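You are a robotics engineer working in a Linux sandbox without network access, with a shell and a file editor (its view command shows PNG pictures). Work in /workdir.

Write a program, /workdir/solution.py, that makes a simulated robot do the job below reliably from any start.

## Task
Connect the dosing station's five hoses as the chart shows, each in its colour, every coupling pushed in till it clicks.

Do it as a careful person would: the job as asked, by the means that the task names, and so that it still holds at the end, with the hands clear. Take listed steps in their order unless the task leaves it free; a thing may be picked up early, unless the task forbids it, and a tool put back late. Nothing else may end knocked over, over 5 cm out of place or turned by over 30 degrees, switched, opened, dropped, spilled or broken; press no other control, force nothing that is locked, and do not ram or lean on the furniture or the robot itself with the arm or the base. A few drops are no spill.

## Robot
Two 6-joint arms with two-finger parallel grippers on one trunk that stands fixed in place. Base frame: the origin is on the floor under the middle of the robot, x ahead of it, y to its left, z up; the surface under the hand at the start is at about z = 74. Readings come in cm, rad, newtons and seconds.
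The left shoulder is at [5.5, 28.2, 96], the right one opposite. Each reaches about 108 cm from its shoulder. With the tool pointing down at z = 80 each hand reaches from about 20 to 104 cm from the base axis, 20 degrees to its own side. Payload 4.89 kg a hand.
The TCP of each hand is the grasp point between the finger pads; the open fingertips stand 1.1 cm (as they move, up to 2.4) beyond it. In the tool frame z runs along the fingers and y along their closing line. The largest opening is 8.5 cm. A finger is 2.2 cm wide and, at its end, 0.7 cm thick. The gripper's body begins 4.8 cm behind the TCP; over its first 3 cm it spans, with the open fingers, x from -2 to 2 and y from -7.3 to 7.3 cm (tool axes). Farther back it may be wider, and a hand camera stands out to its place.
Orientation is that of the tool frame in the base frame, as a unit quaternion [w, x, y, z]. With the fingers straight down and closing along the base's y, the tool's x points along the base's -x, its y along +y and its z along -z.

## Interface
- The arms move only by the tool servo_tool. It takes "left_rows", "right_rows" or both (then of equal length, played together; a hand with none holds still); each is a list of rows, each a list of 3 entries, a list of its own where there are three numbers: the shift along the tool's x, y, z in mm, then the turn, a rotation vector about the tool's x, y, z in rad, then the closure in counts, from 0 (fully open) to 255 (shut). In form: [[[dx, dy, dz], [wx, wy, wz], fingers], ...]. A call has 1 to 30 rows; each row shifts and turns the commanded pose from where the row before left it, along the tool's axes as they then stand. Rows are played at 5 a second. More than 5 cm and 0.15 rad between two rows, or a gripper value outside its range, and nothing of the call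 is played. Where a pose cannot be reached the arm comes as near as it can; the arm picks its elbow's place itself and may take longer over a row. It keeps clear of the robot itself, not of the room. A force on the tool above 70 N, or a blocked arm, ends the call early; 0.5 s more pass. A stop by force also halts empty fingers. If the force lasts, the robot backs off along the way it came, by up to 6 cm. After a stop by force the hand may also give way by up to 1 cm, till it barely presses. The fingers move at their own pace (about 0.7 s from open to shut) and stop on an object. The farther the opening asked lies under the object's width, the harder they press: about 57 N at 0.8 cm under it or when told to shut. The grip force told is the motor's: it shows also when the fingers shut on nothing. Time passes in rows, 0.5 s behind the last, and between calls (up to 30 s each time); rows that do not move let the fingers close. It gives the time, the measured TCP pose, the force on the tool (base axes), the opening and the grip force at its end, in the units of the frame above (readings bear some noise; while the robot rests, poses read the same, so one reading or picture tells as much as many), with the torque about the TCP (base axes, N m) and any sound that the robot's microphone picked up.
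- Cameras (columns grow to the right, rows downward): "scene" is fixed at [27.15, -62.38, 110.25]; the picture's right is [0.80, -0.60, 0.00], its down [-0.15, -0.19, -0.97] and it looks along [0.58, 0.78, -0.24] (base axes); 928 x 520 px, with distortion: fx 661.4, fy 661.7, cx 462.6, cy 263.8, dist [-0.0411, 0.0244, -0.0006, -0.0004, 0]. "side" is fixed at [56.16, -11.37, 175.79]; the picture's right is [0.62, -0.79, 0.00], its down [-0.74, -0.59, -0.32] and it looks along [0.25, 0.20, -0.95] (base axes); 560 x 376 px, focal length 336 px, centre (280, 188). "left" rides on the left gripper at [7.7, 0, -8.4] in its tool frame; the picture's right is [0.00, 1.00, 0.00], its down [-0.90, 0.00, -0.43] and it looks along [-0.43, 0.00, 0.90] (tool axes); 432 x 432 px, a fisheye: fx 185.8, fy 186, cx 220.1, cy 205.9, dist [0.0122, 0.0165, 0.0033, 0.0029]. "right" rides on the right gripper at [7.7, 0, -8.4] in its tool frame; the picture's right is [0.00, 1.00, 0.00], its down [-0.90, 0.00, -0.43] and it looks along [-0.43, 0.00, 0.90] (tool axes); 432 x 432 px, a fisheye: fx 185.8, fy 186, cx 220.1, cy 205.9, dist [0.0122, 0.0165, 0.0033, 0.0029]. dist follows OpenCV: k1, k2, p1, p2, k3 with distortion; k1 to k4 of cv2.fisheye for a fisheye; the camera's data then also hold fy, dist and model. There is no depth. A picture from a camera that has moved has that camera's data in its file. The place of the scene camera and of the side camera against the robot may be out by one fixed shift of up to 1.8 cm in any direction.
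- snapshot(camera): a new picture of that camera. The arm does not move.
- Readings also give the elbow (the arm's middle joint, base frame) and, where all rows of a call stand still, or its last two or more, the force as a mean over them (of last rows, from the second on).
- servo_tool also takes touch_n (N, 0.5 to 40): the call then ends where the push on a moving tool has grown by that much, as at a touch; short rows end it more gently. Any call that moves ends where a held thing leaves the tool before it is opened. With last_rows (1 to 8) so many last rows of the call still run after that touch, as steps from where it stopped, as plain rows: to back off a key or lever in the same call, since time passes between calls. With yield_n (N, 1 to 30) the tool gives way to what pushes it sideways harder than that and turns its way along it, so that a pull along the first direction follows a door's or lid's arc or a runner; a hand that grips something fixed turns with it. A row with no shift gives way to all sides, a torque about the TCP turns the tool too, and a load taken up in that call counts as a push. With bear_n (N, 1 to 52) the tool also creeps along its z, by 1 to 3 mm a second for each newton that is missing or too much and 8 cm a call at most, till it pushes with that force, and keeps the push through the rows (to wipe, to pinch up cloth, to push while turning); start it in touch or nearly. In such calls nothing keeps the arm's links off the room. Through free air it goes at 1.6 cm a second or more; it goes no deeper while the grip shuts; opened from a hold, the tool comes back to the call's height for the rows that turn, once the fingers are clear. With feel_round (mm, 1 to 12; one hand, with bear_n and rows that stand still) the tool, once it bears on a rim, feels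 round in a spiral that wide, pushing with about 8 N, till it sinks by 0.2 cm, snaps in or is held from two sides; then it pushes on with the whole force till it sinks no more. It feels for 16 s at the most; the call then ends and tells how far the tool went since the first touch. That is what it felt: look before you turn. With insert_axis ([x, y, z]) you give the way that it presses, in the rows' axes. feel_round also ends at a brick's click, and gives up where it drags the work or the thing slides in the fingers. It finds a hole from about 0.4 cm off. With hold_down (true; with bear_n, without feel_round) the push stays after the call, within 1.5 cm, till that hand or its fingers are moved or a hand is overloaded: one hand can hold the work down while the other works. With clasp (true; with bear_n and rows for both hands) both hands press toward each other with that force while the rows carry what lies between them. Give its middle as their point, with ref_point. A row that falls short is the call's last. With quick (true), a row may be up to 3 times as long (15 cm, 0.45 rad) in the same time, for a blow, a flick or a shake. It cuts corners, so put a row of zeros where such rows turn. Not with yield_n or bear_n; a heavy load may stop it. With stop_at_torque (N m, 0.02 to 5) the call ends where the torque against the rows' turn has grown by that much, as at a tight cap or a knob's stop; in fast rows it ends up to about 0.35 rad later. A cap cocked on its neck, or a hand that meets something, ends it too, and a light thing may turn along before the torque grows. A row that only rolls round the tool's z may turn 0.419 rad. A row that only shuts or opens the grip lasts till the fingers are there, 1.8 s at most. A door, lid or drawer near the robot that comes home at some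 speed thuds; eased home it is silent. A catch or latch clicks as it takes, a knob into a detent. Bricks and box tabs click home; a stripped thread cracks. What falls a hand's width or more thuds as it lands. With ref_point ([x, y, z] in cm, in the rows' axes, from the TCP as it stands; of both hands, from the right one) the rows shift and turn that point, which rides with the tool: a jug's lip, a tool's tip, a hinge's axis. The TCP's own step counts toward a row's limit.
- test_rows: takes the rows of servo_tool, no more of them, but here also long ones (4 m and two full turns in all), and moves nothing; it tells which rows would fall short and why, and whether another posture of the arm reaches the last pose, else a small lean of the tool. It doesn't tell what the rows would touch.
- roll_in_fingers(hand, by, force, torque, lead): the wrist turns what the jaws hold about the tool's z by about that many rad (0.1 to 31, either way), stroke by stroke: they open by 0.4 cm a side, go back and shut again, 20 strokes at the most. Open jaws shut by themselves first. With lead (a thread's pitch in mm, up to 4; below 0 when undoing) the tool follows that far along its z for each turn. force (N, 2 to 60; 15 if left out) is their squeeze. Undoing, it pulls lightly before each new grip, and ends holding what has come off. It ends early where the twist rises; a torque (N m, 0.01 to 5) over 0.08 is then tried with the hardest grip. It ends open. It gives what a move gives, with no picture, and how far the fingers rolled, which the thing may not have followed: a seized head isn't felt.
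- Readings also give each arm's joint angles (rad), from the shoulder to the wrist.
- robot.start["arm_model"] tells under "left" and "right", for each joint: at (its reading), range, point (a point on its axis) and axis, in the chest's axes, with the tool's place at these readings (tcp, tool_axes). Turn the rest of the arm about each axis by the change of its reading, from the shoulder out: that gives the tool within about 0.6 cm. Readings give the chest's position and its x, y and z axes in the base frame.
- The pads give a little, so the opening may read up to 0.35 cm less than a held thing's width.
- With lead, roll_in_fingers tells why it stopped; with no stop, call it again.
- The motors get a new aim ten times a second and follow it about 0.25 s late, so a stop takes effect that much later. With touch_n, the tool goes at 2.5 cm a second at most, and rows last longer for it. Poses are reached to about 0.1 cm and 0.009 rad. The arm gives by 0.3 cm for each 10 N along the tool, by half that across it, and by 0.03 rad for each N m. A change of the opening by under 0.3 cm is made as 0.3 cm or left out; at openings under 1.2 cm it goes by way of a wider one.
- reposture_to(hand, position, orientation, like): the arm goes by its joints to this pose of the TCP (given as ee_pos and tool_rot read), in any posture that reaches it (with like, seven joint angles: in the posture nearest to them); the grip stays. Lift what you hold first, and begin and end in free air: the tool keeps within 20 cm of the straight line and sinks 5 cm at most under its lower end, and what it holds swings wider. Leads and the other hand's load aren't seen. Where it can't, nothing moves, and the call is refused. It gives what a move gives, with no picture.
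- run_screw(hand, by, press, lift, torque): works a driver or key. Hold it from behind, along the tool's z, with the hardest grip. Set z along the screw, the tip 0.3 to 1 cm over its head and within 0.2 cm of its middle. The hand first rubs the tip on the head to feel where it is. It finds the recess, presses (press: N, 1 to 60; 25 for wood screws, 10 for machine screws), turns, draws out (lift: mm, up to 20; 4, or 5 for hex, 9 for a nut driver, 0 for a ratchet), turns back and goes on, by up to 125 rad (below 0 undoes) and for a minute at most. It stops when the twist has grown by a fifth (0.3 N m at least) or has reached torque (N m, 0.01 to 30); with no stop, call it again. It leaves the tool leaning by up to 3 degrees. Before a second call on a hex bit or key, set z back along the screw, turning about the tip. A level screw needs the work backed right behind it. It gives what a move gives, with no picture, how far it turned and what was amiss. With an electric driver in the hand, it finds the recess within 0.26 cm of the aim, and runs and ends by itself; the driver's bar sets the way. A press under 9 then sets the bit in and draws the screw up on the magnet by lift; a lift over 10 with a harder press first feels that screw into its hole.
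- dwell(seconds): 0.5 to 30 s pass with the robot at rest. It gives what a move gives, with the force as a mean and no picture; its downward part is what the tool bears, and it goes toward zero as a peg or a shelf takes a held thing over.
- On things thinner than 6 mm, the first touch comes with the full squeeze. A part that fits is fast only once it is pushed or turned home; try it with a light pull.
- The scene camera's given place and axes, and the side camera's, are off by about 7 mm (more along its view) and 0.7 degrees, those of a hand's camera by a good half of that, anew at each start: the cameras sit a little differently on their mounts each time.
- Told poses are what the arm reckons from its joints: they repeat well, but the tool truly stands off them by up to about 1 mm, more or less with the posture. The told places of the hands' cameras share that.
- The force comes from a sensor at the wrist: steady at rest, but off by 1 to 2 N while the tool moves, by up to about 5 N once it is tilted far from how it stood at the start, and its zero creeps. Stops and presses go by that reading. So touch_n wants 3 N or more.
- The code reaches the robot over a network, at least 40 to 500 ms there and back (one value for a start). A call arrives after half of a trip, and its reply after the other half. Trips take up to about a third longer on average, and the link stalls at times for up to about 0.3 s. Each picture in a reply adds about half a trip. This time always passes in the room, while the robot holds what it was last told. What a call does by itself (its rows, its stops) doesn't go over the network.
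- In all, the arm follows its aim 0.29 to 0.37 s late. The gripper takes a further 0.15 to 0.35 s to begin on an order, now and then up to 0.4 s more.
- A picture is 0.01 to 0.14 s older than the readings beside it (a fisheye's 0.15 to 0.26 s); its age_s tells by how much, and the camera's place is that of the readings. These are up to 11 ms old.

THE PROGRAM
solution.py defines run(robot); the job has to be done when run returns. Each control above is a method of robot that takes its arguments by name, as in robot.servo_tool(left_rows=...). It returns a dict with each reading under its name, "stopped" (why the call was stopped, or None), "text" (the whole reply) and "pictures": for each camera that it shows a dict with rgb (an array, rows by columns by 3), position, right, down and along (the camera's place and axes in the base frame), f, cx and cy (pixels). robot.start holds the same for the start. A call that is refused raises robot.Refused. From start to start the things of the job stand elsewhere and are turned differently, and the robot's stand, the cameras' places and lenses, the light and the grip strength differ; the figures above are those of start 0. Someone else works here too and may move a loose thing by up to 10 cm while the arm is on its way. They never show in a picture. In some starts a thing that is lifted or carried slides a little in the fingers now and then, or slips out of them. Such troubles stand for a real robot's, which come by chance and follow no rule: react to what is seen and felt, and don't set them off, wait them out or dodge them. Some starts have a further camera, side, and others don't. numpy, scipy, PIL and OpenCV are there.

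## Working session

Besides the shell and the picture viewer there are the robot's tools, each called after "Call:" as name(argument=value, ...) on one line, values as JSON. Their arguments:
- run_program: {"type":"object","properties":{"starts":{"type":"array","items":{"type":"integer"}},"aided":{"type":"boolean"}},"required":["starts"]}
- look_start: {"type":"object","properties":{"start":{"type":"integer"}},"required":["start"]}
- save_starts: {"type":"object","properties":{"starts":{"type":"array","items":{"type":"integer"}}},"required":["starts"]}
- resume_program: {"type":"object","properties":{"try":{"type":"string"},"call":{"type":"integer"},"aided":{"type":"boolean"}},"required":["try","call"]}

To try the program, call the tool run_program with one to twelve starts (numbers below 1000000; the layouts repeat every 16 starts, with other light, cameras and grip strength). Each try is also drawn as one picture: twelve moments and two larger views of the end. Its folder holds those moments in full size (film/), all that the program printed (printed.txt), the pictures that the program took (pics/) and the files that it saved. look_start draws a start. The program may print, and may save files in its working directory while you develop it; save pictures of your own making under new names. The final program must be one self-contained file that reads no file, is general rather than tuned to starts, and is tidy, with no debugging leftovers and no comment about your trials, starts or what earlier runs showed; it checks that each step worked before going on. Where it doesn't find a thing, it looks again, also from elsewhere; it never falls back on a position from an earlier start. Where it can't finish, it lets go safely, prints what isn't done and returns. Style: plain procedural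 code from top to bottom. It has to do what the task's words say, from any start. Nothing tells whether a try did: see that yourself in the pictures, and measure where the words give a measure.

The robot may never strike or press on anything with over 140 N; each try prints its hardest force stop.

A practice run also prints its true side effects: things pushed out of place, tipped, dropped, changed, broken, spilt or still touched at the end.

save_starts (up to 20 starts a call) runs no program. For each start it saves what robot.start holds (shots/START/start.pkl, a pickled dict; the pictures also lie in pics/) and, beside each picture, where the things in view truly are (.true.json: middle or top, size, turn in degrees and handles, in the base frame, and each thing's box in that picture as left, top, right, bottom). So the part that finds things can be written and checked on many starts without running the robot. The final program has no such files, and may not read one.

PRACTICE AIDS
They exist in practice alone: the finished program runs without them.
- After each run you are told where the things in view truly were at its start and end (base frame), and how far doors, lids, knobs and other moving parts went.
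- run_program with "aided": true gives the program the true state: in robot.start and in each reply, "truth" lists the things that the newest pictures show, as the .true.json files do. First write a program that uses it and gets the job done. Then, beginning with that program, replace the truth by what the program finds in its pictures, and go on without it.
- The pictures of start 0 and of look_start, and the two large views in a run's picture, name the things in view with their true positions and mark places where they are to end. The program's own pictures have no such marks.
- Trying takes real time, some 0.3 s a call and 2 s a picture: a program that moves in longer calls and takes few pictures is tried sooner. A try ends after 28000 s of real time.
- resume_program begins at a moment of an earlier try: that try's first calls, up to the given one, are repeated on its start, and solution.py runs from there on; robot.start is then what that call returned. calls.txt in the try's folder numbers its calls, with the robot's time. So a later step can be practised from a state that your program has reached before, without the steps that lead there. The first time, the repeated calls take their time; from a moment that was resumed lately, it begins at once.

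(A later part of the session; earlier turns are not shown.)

View /workdir/v/scene0.png

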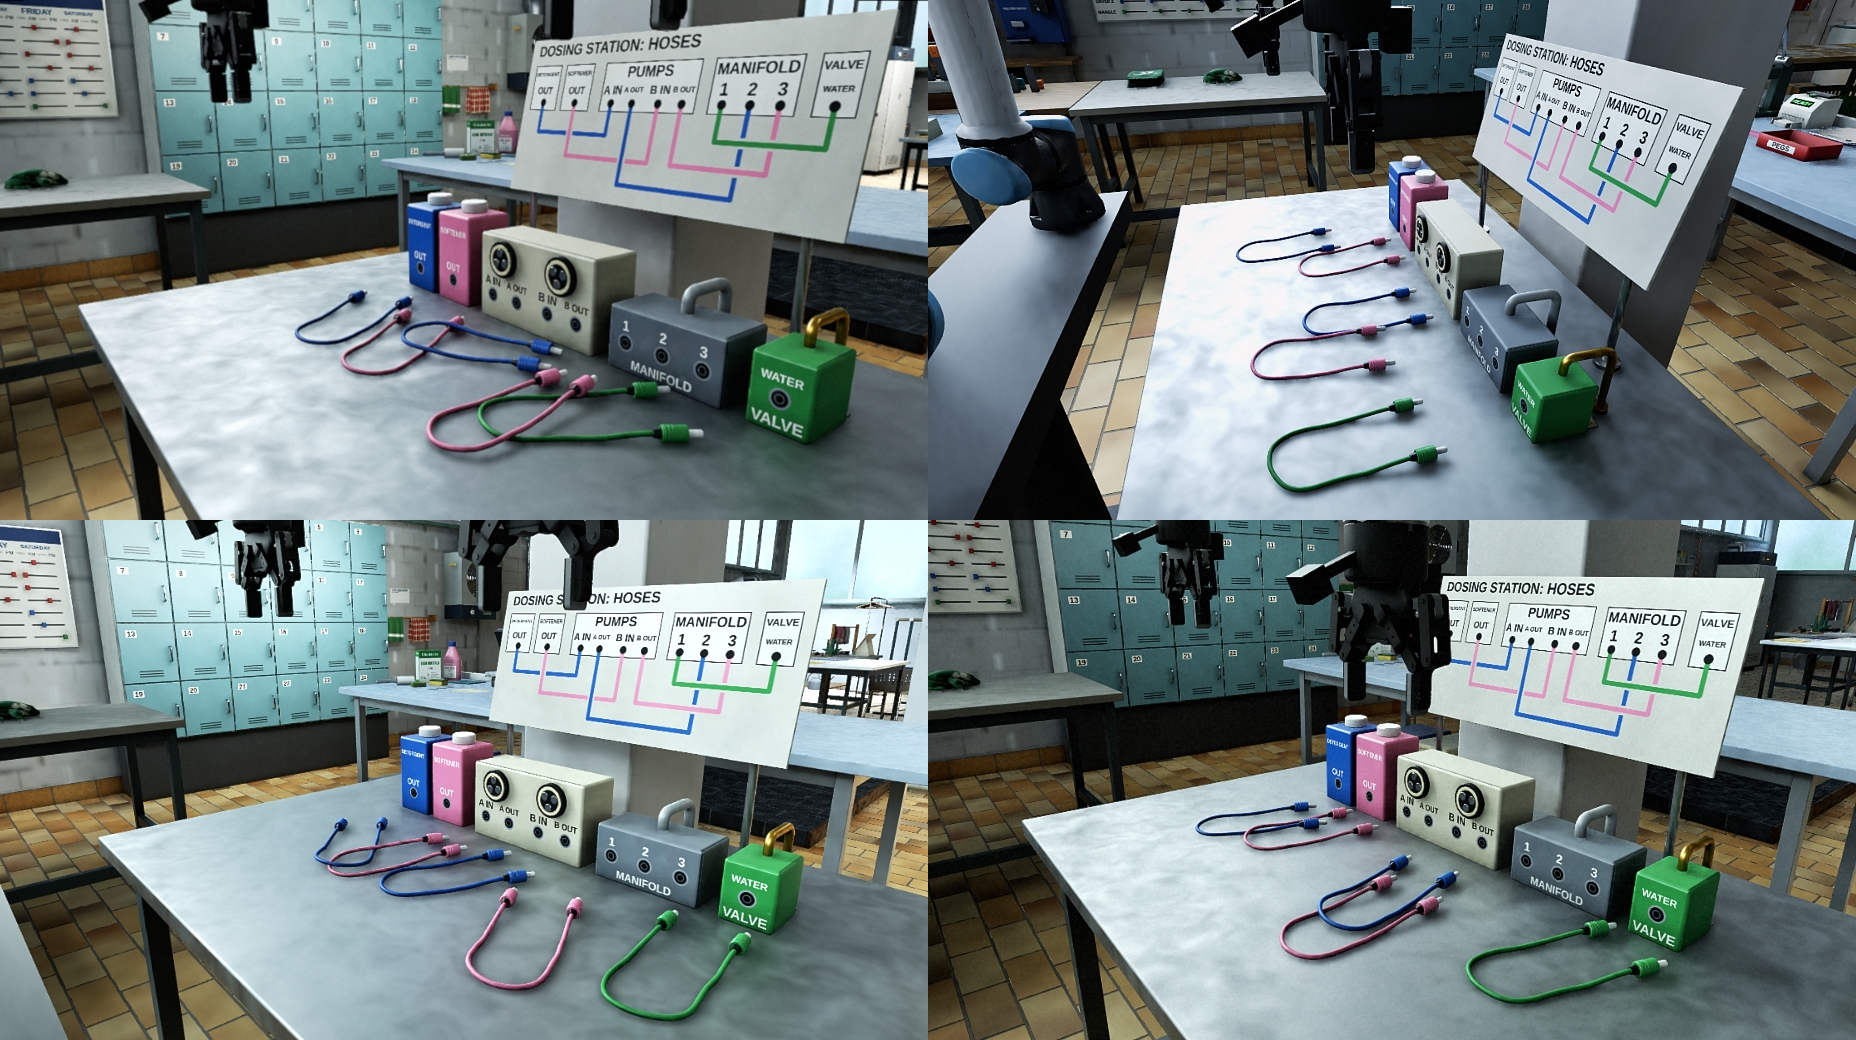

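View /workdir/v/scene1.png

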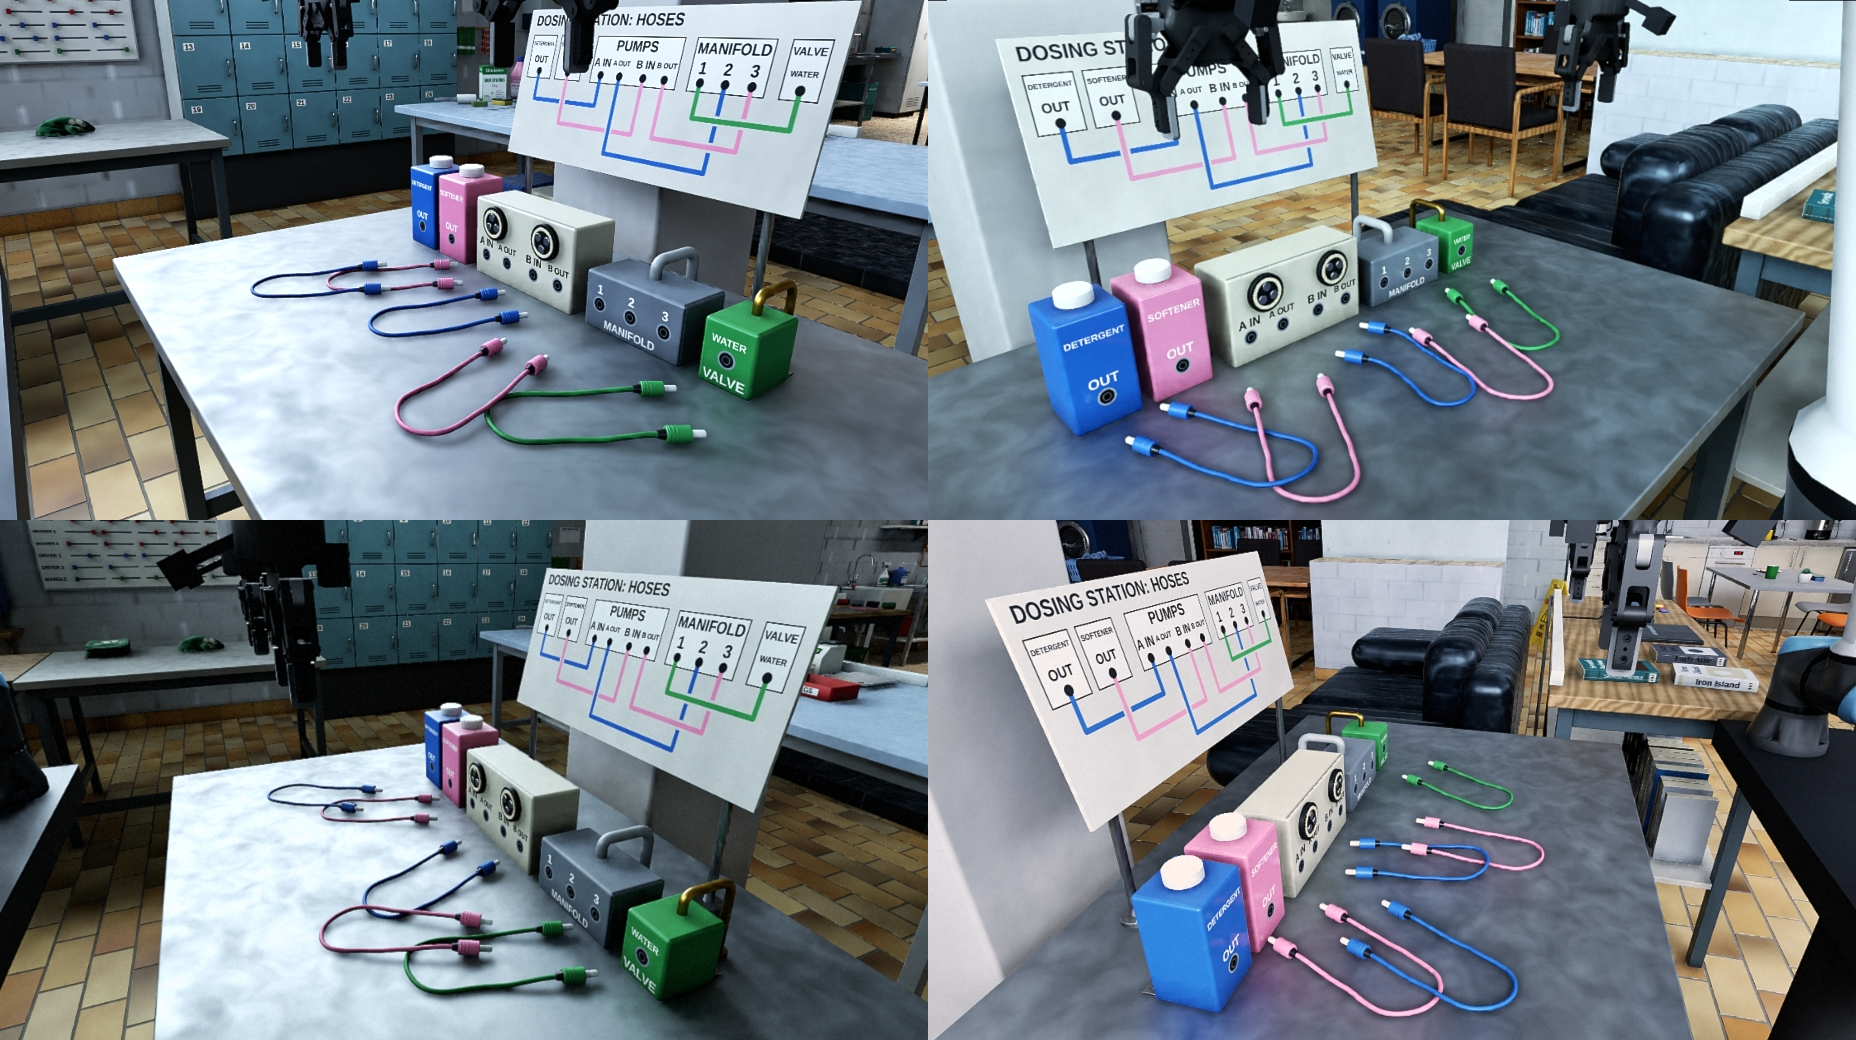

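View /workdir/v/scene2.png

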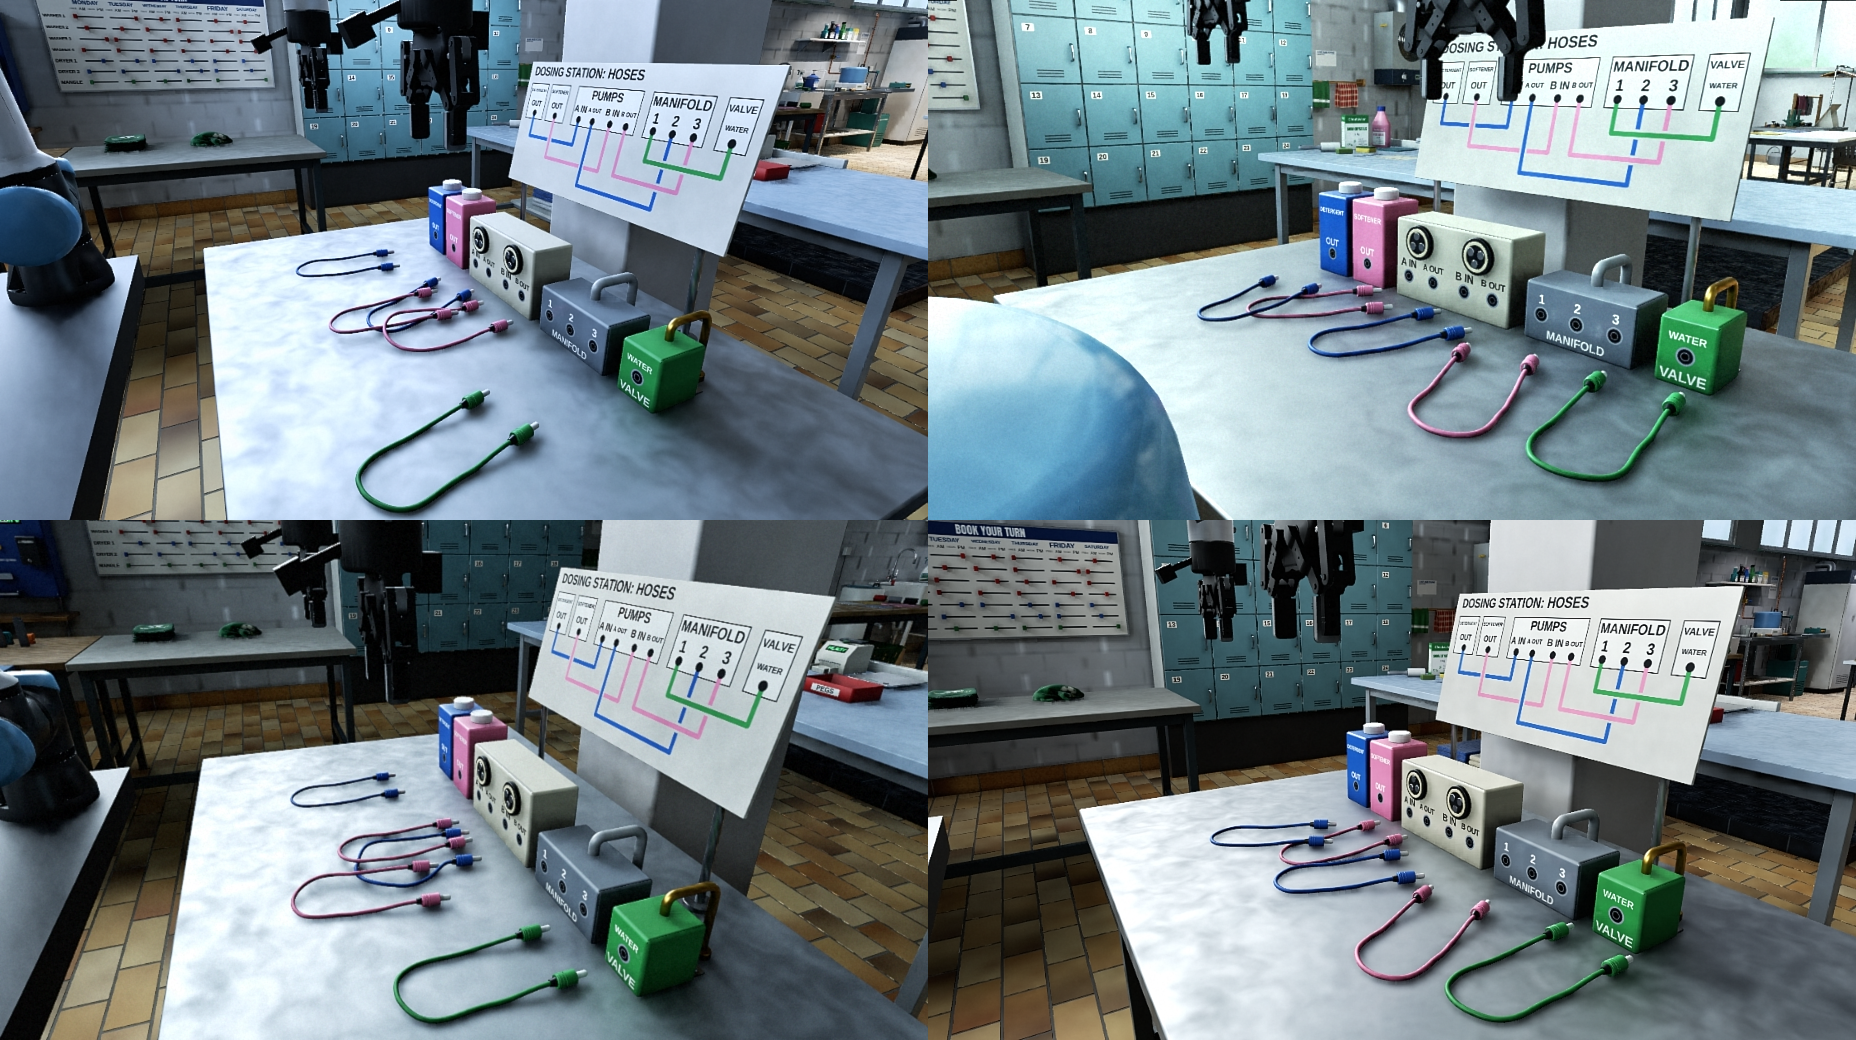

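View /workdir/v/scene3.png

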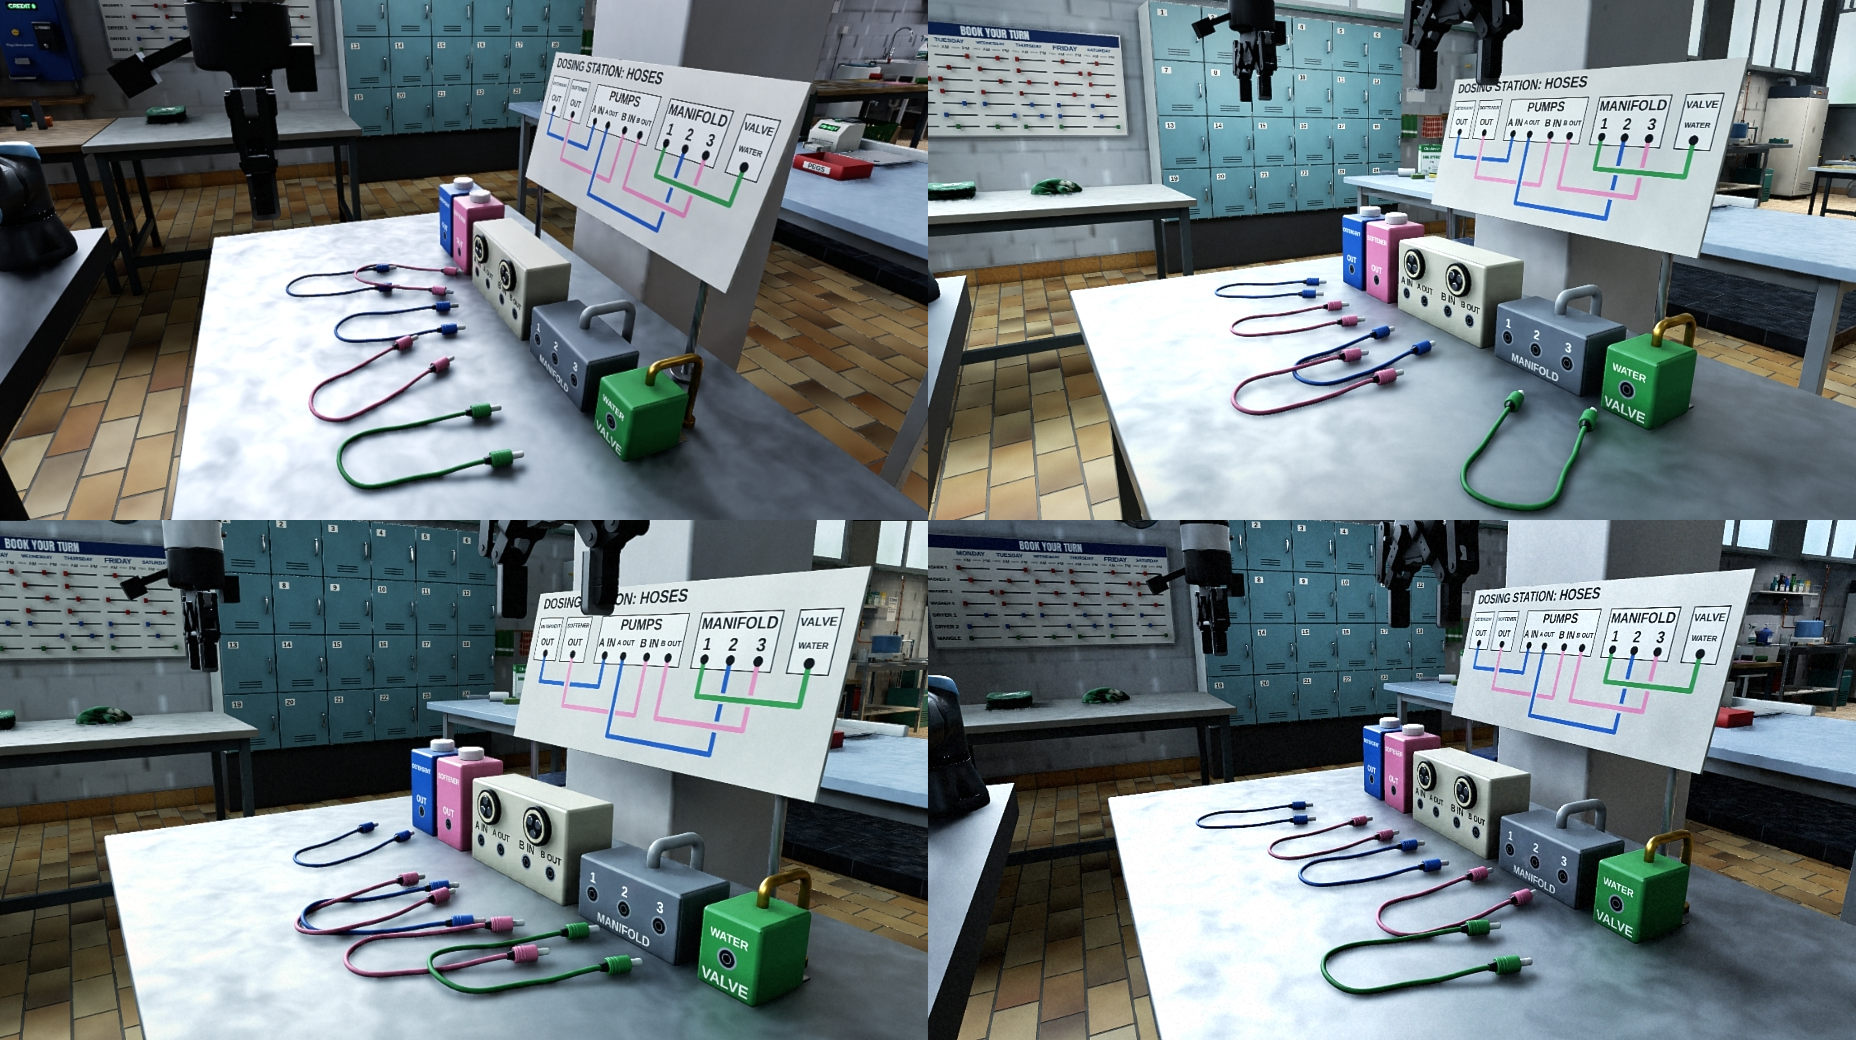

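```bash
cd /workdir; python3 -c "
import pickle,json,numpy as np
for s in range(16):
    d=pickle.load(open(f'shots/{s}/start.pkl','rb'))
    print('==',s,d['left_ee_pos'],d['left_tool_rot'],d['right_ee_pos'],d['right_tool_rot'],d['chest position'],list(d['pictures']), d['pictures']['scene']['position'],d['pictures']['left']['f'])
    th={}
    for c in d['pictures']:
        for t in json.load(open(f'shots/{s}/pics/000_{c}.true.json'))['things']:
            th[(t['name'],tuple(t['centre']))]=t
    print('   ',' | '.join(f\"{k[0][0]} {k[1][0]:.0f},{k[1][1]:.0f},{k[1][2]:.1f} {t['yaw']+90:.0f}\" for k,t in th.items() if 'coupling' in k[0]))
    print('   ',set(k[0] for k in th)-{'blue hose','pink hose','green hose','blue coupling','pink coupling','green coupling'})
"
```

```text
== 0 [55.45, 26.71, 108.14] [0.0, 0.0, 1.0, 0.0] [62.77, -29.83, 112.85] [0.0, 0.0, 1.0, 0.0] [0.01, -0.0, 96.02] ['scene', 'right', 'left', 'side'] [ 27.15 -62.38 110.25] 185.8
    b 77,36,74.9 29 | b 82,28,74.9 29 | p 78,22,74.9 30 | p 82,14,74.9 29 | b 86,-2,74.9 -70 | b 81,-5,74.9 -59 | p 80,-8,74.9 -5 | p 81,-13,75.6 12 | g 86,-18,74.9 -35 | g 81,-26,74.9 -38
    set()
== 1 [53.65, 16.34, 114.42] [-0.001, -0.001, 1.0, -0.001] [57.91, -32.91, 113.98] [-0.001, 0.0, 1.0, 0.0] [0.01, 0.01, 96.01] ['scene', 'right', 'left', 'side'] [ 49.46 -81.13 129.89] 185.8
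    b 62,30,74.9 4 | b 63,21,74.9 4 | p 75,21,74.9 5 | p 76,12,74.9 5 | b 74,-1,74.9 2 | b 74,-10,74.9 2 | p 65,-11,74.9 -5 | p 64,-20,74.9 -5 | g 66,-29,74.9 2 | g 66,-38,74.9 2
    set()
== 2 [50.84, 23.62, 113.01] [0.0, 0.0, 1.0, 0.0] [50.98, -23.22, 113.19] [0.0, -0.001, 1.0, 0.001] [0.0, 0.02, 96.0] ['scene', 'right', 'left', 'side'] [ 12.74 -57.66 112.09] 185.8
    b 68,36,74.9 42 | b 74,32,74.9 46 | p 76,18,74.9 -21 | p 75,12,74.9 -11 | b 78,5,74.9 -25 | b 75,-3,74.9 -25 | p 69,-6,74.9 26 | p 72,-14,74.9 26 | g 78,-24,74.9 5 | g 79,-34,74.9 6
    set()
== 3 [59.08, 19.28, 110.43] [0.0, 0.0, 1.0, 0.0] [58.31, -26.63, 105.58] [0.0, 0.001, 1.0, 0.0] [0.01, -0.0, 96.0] ['scene', 'right', 'left', 'side'] [ 20.71 -72.6  116.04] 185.8
    b 82,25,74.9 -23 | b 78,16,74.9 -23 | p 85,18,74.9 -11 | p 84,8,74.9 -13 | b 80,-6,74.9 10 | b 81,-14,74.9 9 | p 73,-9,74.9 4 | p 74,-18,74.9 4 | g 86,-36,74.9 -21 | g 83,-45,74.9 -21
    set()
== 4 [63.45, 22.48, 109.49] [0.0, 0.0, 1.0, 0.0] [58.53, -31.09, 111.87] [0.0, 0.001, 1.0, 0.0] [-0.01, -0.02, 96.01] ['scene', 'right', 'left', 'side'] [ 21.36 -73.95 116.3 ] 185.8
    b 70,22,75.4 -26 | b 66,13,74.9 -29 | p 81,16,74.9 -30 | p 76,8,74.9 -30 | b 79,1,74.9 -18 | b 77,-8,74.9 -18 | p 69,-13,74.9 13 | p 70,-20,74.9 20 | g 77,-33,74.9 -34 | g 72,-40,74.9 -35
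    set()
== 5 [63.45, 30.81, 111.75] [0.0, 0.0, 1.0, 0.0] [52.81, -18.75, 109.36] [0.0, 0.0, 1.0, 0.0] [-0.01, -0.01, 96.01] ['scene', 'right', 'left', 'side'] [  9.46  63.43 123.83] 185.8
    b 72,40,74.9 20 | b 76,34,74.9 26 | p 71,25,74.9 -26 | p 67,17,74.9 -27 | b 70,10,74.9 25 | b 74,2,74.9 25 | p 67,-2,74.9 -10 | p 64,-11,74.9 -16 | g 73,-16,74.9 -22 | g 69,-24,74.9 -22
    set()
== 6 [52.04, 20.88, 107.0] [0.001, 0.001, 1.0, 0.0] [51.44, -22.28, 109.28] [0.0, 0.0, 1.0, 0.0] [0.01, -0.02, 96.0] ['scene', 'right', 'left', 'side'] [ 43.44 -76.11 122.72] 185.8
    b 71,30,74.9 -37 | b 66,23,74.9 -39 | p 80,21,74.9 -24 | p 77,13,74.9 -24 | b 77,2,74.9 22 | b 80,-7,74.9 22 | p 72,-19,74.9 -35 | p 69,-24,74.9 -24 | g 81,-25,74.9 -18 | g 79,-33,74.9 -17
    set()
== 7 [52.87, 36.95, 114.89] [0.0, 0.0, 1.0, 0.0] [54.57, -12.96, 112.89] [0.0, 0.0, 1.0, 0.0] [-0.01, -0.01, 96.0] ['scene', 'right', 'left', 'side'] [ 58.93  88.78 127.24] 185.8
    b 78,35,74.9 -24 | b 75,27,74.9 -24 | p 87,38,74.9 -22 | p 83,30,74.9 -22 | b 82,20,74.9 11 | b 84,12,74.9 14 | p 76,11,74.9 -2 | p 75,2,74.9 -3 | g 82,-14,74.9 -25 | g 78,-22,74.9 -25
    set()
== 8 [51.77, 35.13, 110.07] [0.0, 0.0, 1.0, 0.0] [54.92, -11.2, 110.15] [0.001, 0.001, 1.0, 0.001] [0.02, -0.0, 96.01] ['scene', 'right', 'left', 'side'] [ 31.93 -61.62 118.22] 185.8
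    b 67,47,74.9 -11 | b 65,38,74.9 -11 | p 67,22,74.9 0 | p 67,12,74.9 -4 | b 70,26,74.9 24 | b 74,18,74.9 22 | p 73,13,74.9 6 | p 74,4,74.9 6 | g 60,-12,74.9 13 | g 62,-21,74.9 14
    set()
== 9 [58.31, 40.72, 112.52] [0.0, 0.0, 1.0, 0.0] [54.35, -13.5, 107.71] [-0.001, 0.0, 1.0, 0.0] [0.0, 0.01, 95.98] ['scene', 'right', 'left', 'side'] [  7.73 -53.43 109.43] 185.8
    b 67,41,74.9 19 | b 69,32,74.9 17 | p 76,25,74.9 -33 | p 71,17,74.9 -31 | b 75,10,74.9 -18 | b 72,2,74.9 -18 | p 68,-3,74.9 22 | p 71,-11,74.9 22 | g 73,-20,74.9 8 | g 74,-28,74.9 8
    set()
== 10 [52.8, 29.42, 110.99] [0.0, 0.0, 1.0, 0.0] [55.36, -8.83, 109.3] [0.0, 0.001, 1.0, 0.001] [-0.01, 0.01, 96.0] ['scene', 'right', 'left', 'side'] [ 42.9  -62.89 123.93] 185.8
    b 66,46,74.9 -1 | b 66,37,74.9 -1 | p 72,21,74.9 -4 | p 72,14,74.9 3 | b 73,17,74.9 -8 | b 71,8,74.9 -7 | p 64,9,74.9 -6 | p 63,0,74.9 -7 | g 74,-11,74.9 1 | g 74,-20,74.9 1
    set()
== 11 [62.52, 40.68, 109.96] [0.001, 0.0, 1.0, 0.0] [53.55, -16.55, 112.44] [0.0, 0.0, 1.0, 0.0] [-0.0, -0.02, 95.99] ['scene', 'right', 'left', 'side'] [ 30.87 -66.82 114.88] 185.8
    b 77,30,74.9 -31 | b 73,22,74.9 -29 | p 84,25,74.9 2 | p 85,16,74.9 2 | b 81,10,74.9 -18 | b 78,2,74.9 -18 | p 77,-4,74.9 26 | p 81,-12,74.9 26 | g 85,-22,74.9 0 | g 85,-31,74.9 0
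    set()
== 12 [54.87, 24.75, 112.17] [0.0, -0.001, 1.0, 0.0] [53.03, -30.58, 109.76] [0.0, 0.0, 1.0, 0.0] [0.01, 0.0, 96.0] ['scene', 'right', 'left', 'side'] [ 53.65 -79.09 124.33] 185.8
    b 74,24,74.9 -9 | b 73,15,74.9 -9 | p 87,17,74.9 -33 | p 82,10,74.9 -33 | b 81,4,74.9 -11 | b 80,-4,74.9 -7 | p 71,-6,74.9 23 | p 75,-13,74.9 25 | g 77,-26,74.9 -6 | g 76,-35,74.9 -6
    set()
== 13 [62.5, 24.17, 112.69] [0.0, 0.0, 1.0, 0.0] [63.28, -28.1, 112.77] [0.0, 0.001, 1.0, 0.0] [0.01, -0.0, 96.02] ['scene', 'right', 'left', 'side'] [ 26.9  -72.1  108.18] 185.8
    b 79,35,74.9 -30 | b 74,27,74.9 -30 | p 75,18,74.9 -11 | p 73,9,74.9 -11 | b 75,2,74.9 9 | b 77,-7,74.9 11 | p 66,-4,74.9 0 | p 66,-13,74.9 0 | g 76,-27,74.9 27 | g 80,-35,74.9 27
    set()
== 14 [52.41, 19.93, 105.83] [0.0, 0.0, 1.0, 0.0] [64.49, -42.93, 111.78] [0.0, 0.0, 1.0, 0.001] [0.02, 0.01, 96.01] ['scene', 'right', 'left', 'side'] [ 35.93 -78.68 110.73] 185.8
    b 81,30,74.9 22 | b 85,22,74.9 22 | p 76,2,74.9 11 | p 77,-6,74.9 14 | b 79,-3,74.9 -13 | b 75,-15,74.9 -22 | p 79,-18,74.9 -22 | p 77,-26,74.9 -17 | g 86,-24,74.9 -16 | g 84,-33,74.9 -15
    set()
== 15 [51.52, 22.11, 106.72] [0.0, 0.0, 1.0, 0.0] [60.94, -29.37, 111.17] [0.0, 0.0, 1.0, 0.0] [-0.01, -0.02, 96.0] ['scene', 'right', 'left', 'side'] [ 31.96 -78.32 110.72] 185.8
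    b 68,28,74.9 -18 | b 65,20,74.9 -18 | p 75,14,74.9 5 | p 76,5,74.9 5 | b 77,-1,74.9 -7 | b 76,-10,74.9 -7 | p 80,-16,74.9 3 | p 81,-25,74.9 6 | g 70,-29,74.9 -18 | g 69,-37,74.9 -15
    set()
```

```bash
cd /workdir; cat > solution.py <<'EOF'
import numpy as np, pickle, time
from scipy.spatial.transform import Rotation as Rot

def quat_to_mat(q):
    return Rot.from_quat([q[1], q[2], q[3], q[0]]).as_matrix()

def tool_axes(yaw, tilt):
    down = np.diag([-1.0, 1.0, -1.0])
    return Rot.from_euler('z', yaw).as_matrix() @ Rot.from_euler('y', -tilt).as_matrix() @ down

def rows_to(p0, R0, p1, R1, grip, step=4.0, turn=0.13):
    w = Rot.from_matrix(R0.T @ R1).as_rotvec()
    n = int(max(1, np.ceil(np.linalg.norm(p1 - p0) / step), np.ceil(np.linalg.norm(w) / turn)))
    rows = []
    for i in range(n):
        R = R0 @ Rot.from_rotvec(w * i / n).as_matrix()
        rows.append([(R.T @ (p1 - p0) * 10 / n).tolist(), (w / n).tolist(), grip])
    return rows

def run(robot):
    st = robot.start
    log = []
    def go(hand, p, R, grip=0):
        nonlocal st
        rows = rows_to(np.array(st[hand + '_ee_pos']), quat_to_mat(st[hand + '_tool_rot']), np.array(p, float), R, grip)
        t=time.time()
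        st = robot.servo_tool(**{hand + '_rows': rows})
        print('go', hand, p, st[hand + '_ee_pos'], st['stopped'], list(st.get('pictures', {})), st['t'], time.time()-t)
        return st
    def snap(cam):
        t=time.time()
        r = robot.snapshot(camera=cam)
        print('snap', list(r['pictures']), list(r), time.time()-t)
        log.append((cam, {k:v for k,v in st.items() if k!='pictures'}, r))
    d = np.radians
    r = go('left', [78, 20, 100], tool_axes(0, 0)); print(r['text']); print(list(r))
    snap('left'); print(log[-1][2]['text'])
    go('left', [80, 20, 88], tool_axes(0, d(25))); snap('left')
    go('left', [84, 10, 82], tool_axes(0, d(25))); snap('left'); snap('scene')
    go('left', [84, 10, 82], tool_axes(0, d(25)), 200); snap('left')
    go('left', [80, 10, 82], tool_axes(d(20), d(15)), 200); snap('left')
    go('left', [75, 5, 100], tool_axes(0, d(60)), 0); snap('left')
    go('left', [60, 30, 105], tool_axes(0, 0))
    go('right', [78, -15, 100], tool_axes(0, 0)); snap('right')
    go('right', [80, -15, 88], tool_axes(0, d(25))); snap('right')
    go('right', [84, -20, 82], tool_axes(0, d(25))); snap('right'); snap('scene')
    go('right', [72, -15, 90], tool_axes(0, d(-10))); snap('right')
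    pickle.dump(log, open('log.pkl', 'wb'))
EOF
```

```text
(no output)
```

Call:
run_program(starts=[0], aided=true)

```text
start 0: the program ran to its end; ended at 23 s after 23 calls; force stops 0; side effects: none; picture: runs/002_start0/film.png
truly, at the start (base frame, cm): blue hose middle [68.9, 25.6, 74.4]; blue coupling middle [77.4, 35.5, 74.9], turned -61.0 degrees; blue coupling middle [81.8, 27.7, 74.9], turned -61.0 degrees; pink hose middle [69.6, 12.1, 74.4]; pink coupling middle [78.1, 22.0, 74.9], turned -60.0 degrees; pink coupling middle [82.5, 14.2, 74.9], turned -61.0 degrees; blue hose middle [77.9, 7.9, 75.0]; blue coupling middle [85.9, -1.6, 74.9], turned -160.0 degrees; blue coupling middle [80.8, -4.7, 74.9], turned -149.0 degrees; pink hose middle [68.3, -11.8, 74.7]; pink coupling middle [80.2, -8.4, 74.9], turned -95.0 degrees; pink coupling middle [80.7, -13.3, 75.6], turned -78.0 degrees; green hose middle [73.6, -15.1, 74.4]; green coupling middle [86.4, -18.2, 74.9], turned -125.0 degrees; green coupling middle [80.6, -26.5, 74.9], turned -128.0 degrees
truly, at the end (base frame, cm): blue hose middle [68.9, 25.6, 74.4]; blue coupling middle [77.4, 35.5, 74.9], turned -61.0 degrees; blue coupling middle [81.8, 27.7, 74.9], turned -61.0 degrees; pink hose middle [69.6, 12.1, 74.4]; pink coupling middle [78.1, 22.0, 74.9], turned -60.0 degrees; pink coupling middle [82.5, 14.2, 74.9], turned -61.0 degrees; blue hose middle [77.9, 7.9, 75.0]; blue coupling middle [85.9, -1.6, 74.9], turned -160.0 degrees; blue coupling middle [80.8, -4.7, 74.9], turned -149.0 degrees; pink hose middle [68.3, -11.8, 74.7]; pink coupling middle [80.2, -8.4, 74.9], turned -95.0 degrees; pink coupling middle [80.7, -13.3, 75.6], turned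 -78.0 degrees; green hose middle [73.6, -15.1, 74.4]; green coupling middle [86.4, -18.2, 74.9], turned -125.0 degrees; green coupling middle [80.6, -26.5, 74.9], turned -128.0 degrees
 -0.03, 0.0]
right_width: 8.51
right_grasp_force: 0.0
right_joint angles: [-0.023, 0.171, 0.0, 1.419, 1.593, 1.571, -0.023]
right_elbow: [13.29, -41.5, 137.9]
left joints allow a turn about the tool's z of: [3.142, -2.793]
chest position: [0.01, -0.01, 96.02]
chest axes: [[1.0, -0.0001, 0.0], [0.0001, 1.0, 0.0001], [0.0, -0.0001, 1.0]]
['stopped', 'text', 't', 'left_ee_pos', 'left_tool_rot', 'left_ft_force', 'left_moment', 'left_width', 'left_grasp_force', 'left_joint angles', 'left_elbow', 'right_ee_pos', 'right_tool_rot', 'right_ft_force', 'right_moment', 'right_width', 'right_grasp_force', 'right_joint angles', 'right_elbow', "left joints allow a turn about the tool's z of", 'chest position', 'chest axes', 'truth', 'pictures']
snap ['left'] ['stopped', 'text', 'taken', 'truth', 'pictures'] 0.5742661952972412
taken
go left [80, 20, 88] [80.02, 20.01, 88.01] None [] 3.9 0.9327692985534668
snap ['left'] ['stopped', 'text', 'taken', 'truth', 'pictures'] 0.7244389057159424
go left [84, 10, 82] [84.0, 10.12, 82.01] None [] 6.5 1.494368553161621
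snap ['left'] ['stopped', 'text', 'taken', 'truth', 'pictures'] 0.8542695045471191
snap ['scene'] ['stopped', 'text', 'taken', 'truth', 'pictures'] 0.8243999481201172
go left [84, 10, 82] [83.96, 9.92, 82.02] None [] 9.2 1.5057048797607422
snap ['left'] ['stopped', 'text', 'taken', 'truth', 'pictures'] 0.5779237747192383
go left [80, 10, 82] [80.05, 9.95, 82.0] None [] 10.7 0.7165000438690186
snap ['left'] ['stopped', 'text', 'taken', 'truth', 'pictures'] 0.6035737991333008
go left [75, 5, 100] [74.97, 5.02, 100.0] None [] 12.9 1.0977914333343506
snap ['left'] ['stopped', 'text', 'taken', 'truth', 'pictures'] 1.1302671432495117
go left [60, 30, 105] [59.98, 29.98, 105.01] None [] 15.6 1.3473632335662842
go right [78, -15, 100] [77.97, -15.01, 99.92] None [] 17.8 1.0378968715667725
snap ['right'] ['stopped', 'text', 'taken', 'truth', 'pictures'] 0.5278832912445068
go right [80, -15, 88] [79.98, -15.0, 88.12] None [] 19.4 0.872244119644165
snap ['right'] ['stopped', 'text', 'taken', 'truth', 'pictures'] 0.7934401035308838
go right [84, -20, 82] [84.02, -19.98, 81.96] None [] 20.8 0.7955586910247803
snap ['right'] ['stopped', 'text', 'taken', 'truth', 'pictures'] 0.4849081039428711
snap ['scene'] ['stopped', 'text', 'taken', 'truth', 'pictures'] 0.80552077293396
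go right [72, -15, 90] [71.93, -14.99, 89.98] None [] 22.9 1.0251116752624512
snap ['right'] ['stopped', 'text', 'taken', 'truth', 'pictures'] 0.5070574283599854
```

```bash
cd /workdir; ls -R runs/002_start0; cat runs/002_start0/calls.txt | cut -c1-200; cat > mont.py <<'EOF'
import sys
from PIL import Image, ImageDraw
def mont(files,out,cols,scale=1.0,crop=None):
    ims=[Image.open(f).convert('RGB') for f in files]
    if crop: ims=[i.crop(crop) for i in ims]
    ims=[i.resize((int(i.width*scale),int(i.height*scale)),Image.BICUBIC) for i in ims]
    w=max(i.width for i in ims);h=max(i.height for i in ims)
    M=Image.new('RGB',(w*cols,h*((len(ims)+cols-1)//cols)))
    for k,i in enumerate(ims):
        ImageDraw.Draw(i).text((3,3),files[k].split('/')[-1],fill=(255,255,0))
        M.paste(i,((k%cols)*w,(k//cols)*h))
    M.save(out)
if __name__=='__main__':
    mont(sys.argv[4:],sys.argv[1],int(sys.argv[2]),float(sys.argv[3]))
EOF
python3 mont.py v/a.png 3 1.5 $(ls runs/002_start0/pics/*left.png | tail -6)
```

```text
runs/002_start0:
calls.txt
film
film.png
log.pkl
pics
printed.txt
solution.py

runs/002_start0/film:
00_0s.png
01_6s.png
02_6s.png
03_7s.png
04_7s.png
05_13s.png
06_13s.png
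07_19s.png
08_19s.png
09_21s.png
10_21s.png
11_23s.png

runs/002_start0/pics:
000_left.json
000_left.png
000_right.json
000_right.png
000_scene.json
000_scene.png
000_side.json
000_side.png
002_left.json
002_left.png
004_left.json
004_left.png
007_left.json
007_left.png
008_scene.json
008_scene.png
010_left.json
010_left.png
012_left.json
012_left.png
015_left.json
015_left.png
018_right.json
018_right.png
021_right.json
021_right.png
023_right.json
023_right.png
024_scene.json
024_scene.png
026_right.json
026_right.png
1 2.1 s servo_tool
2 2.2 s snapshot
3 3.9 s servo_tool
4 4.0 s snapshot
5 6.5 s servo_tool
6 6.5 s snapshot
7 6.7 s snapshot
8 9.2 s servo_tool
9 9.3 s snapshot
10 10.7 s servo_tool
11 10.7 s snapshot
12 12.9 s servo_tool
13 13.0 s snapshot
14 15.6 s servo_tool
15 17.8 s servo_tool
16 17.8 s snapshot
17 19.4 s servo_tool
18 19.5 s snapshot
19 20.8 s servo_tool
20 20.9 s snapshot
21 21.0 s snapshot
22 22.9 s servo_tool
23 23.0 s snapshot
```

View /workdir/v/a.png

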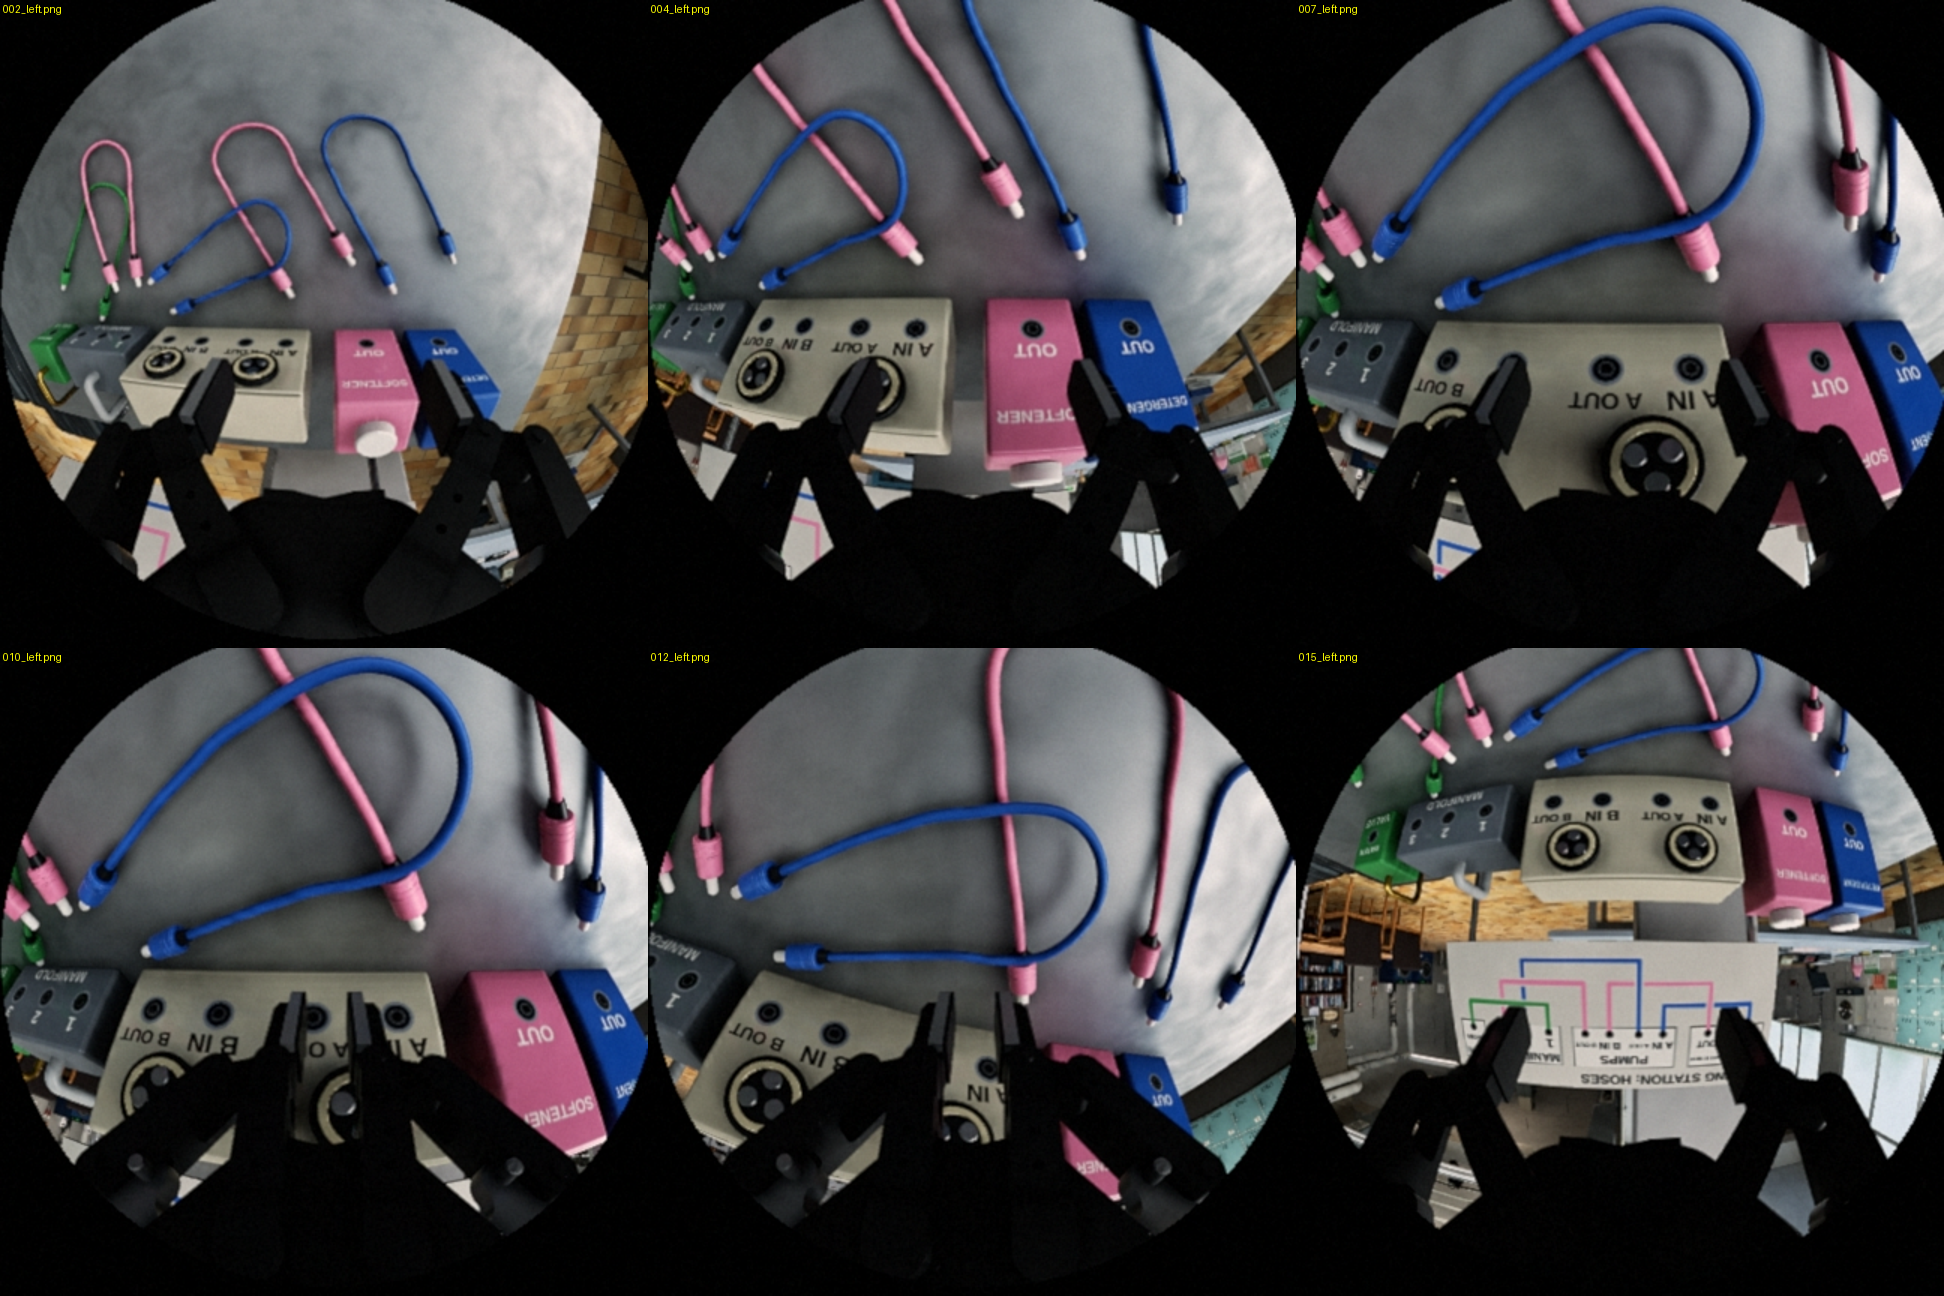

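```bash
cd /workdir; python3 -c "
from PIL import Image
p='runs/002_start0/pics/'
M=Image.new('RGB',(1400,900))
M.paste(Image.open(p+'024_scene.png').crop((460,100,928,480)).resize((702,570),Image.BICUBIC),(0,0))
M.paste(Image.open(p+'008_scene.png').crop((260,60,728,440)).resize((702,570),Image.BICUBIC),(700,0))
M.paste(Image.open(p+'023_right.png').crop((80,180,360,310)).resize((700,325),Image.BICUBIC),(0,572))
M.paste(Image.open(p+'021_right.png').crop((80,160,360,290)).resize((700,325),Image.BICUBIC),(700,572))
M.save('v/a.png')"
```

```text
(no output)
```

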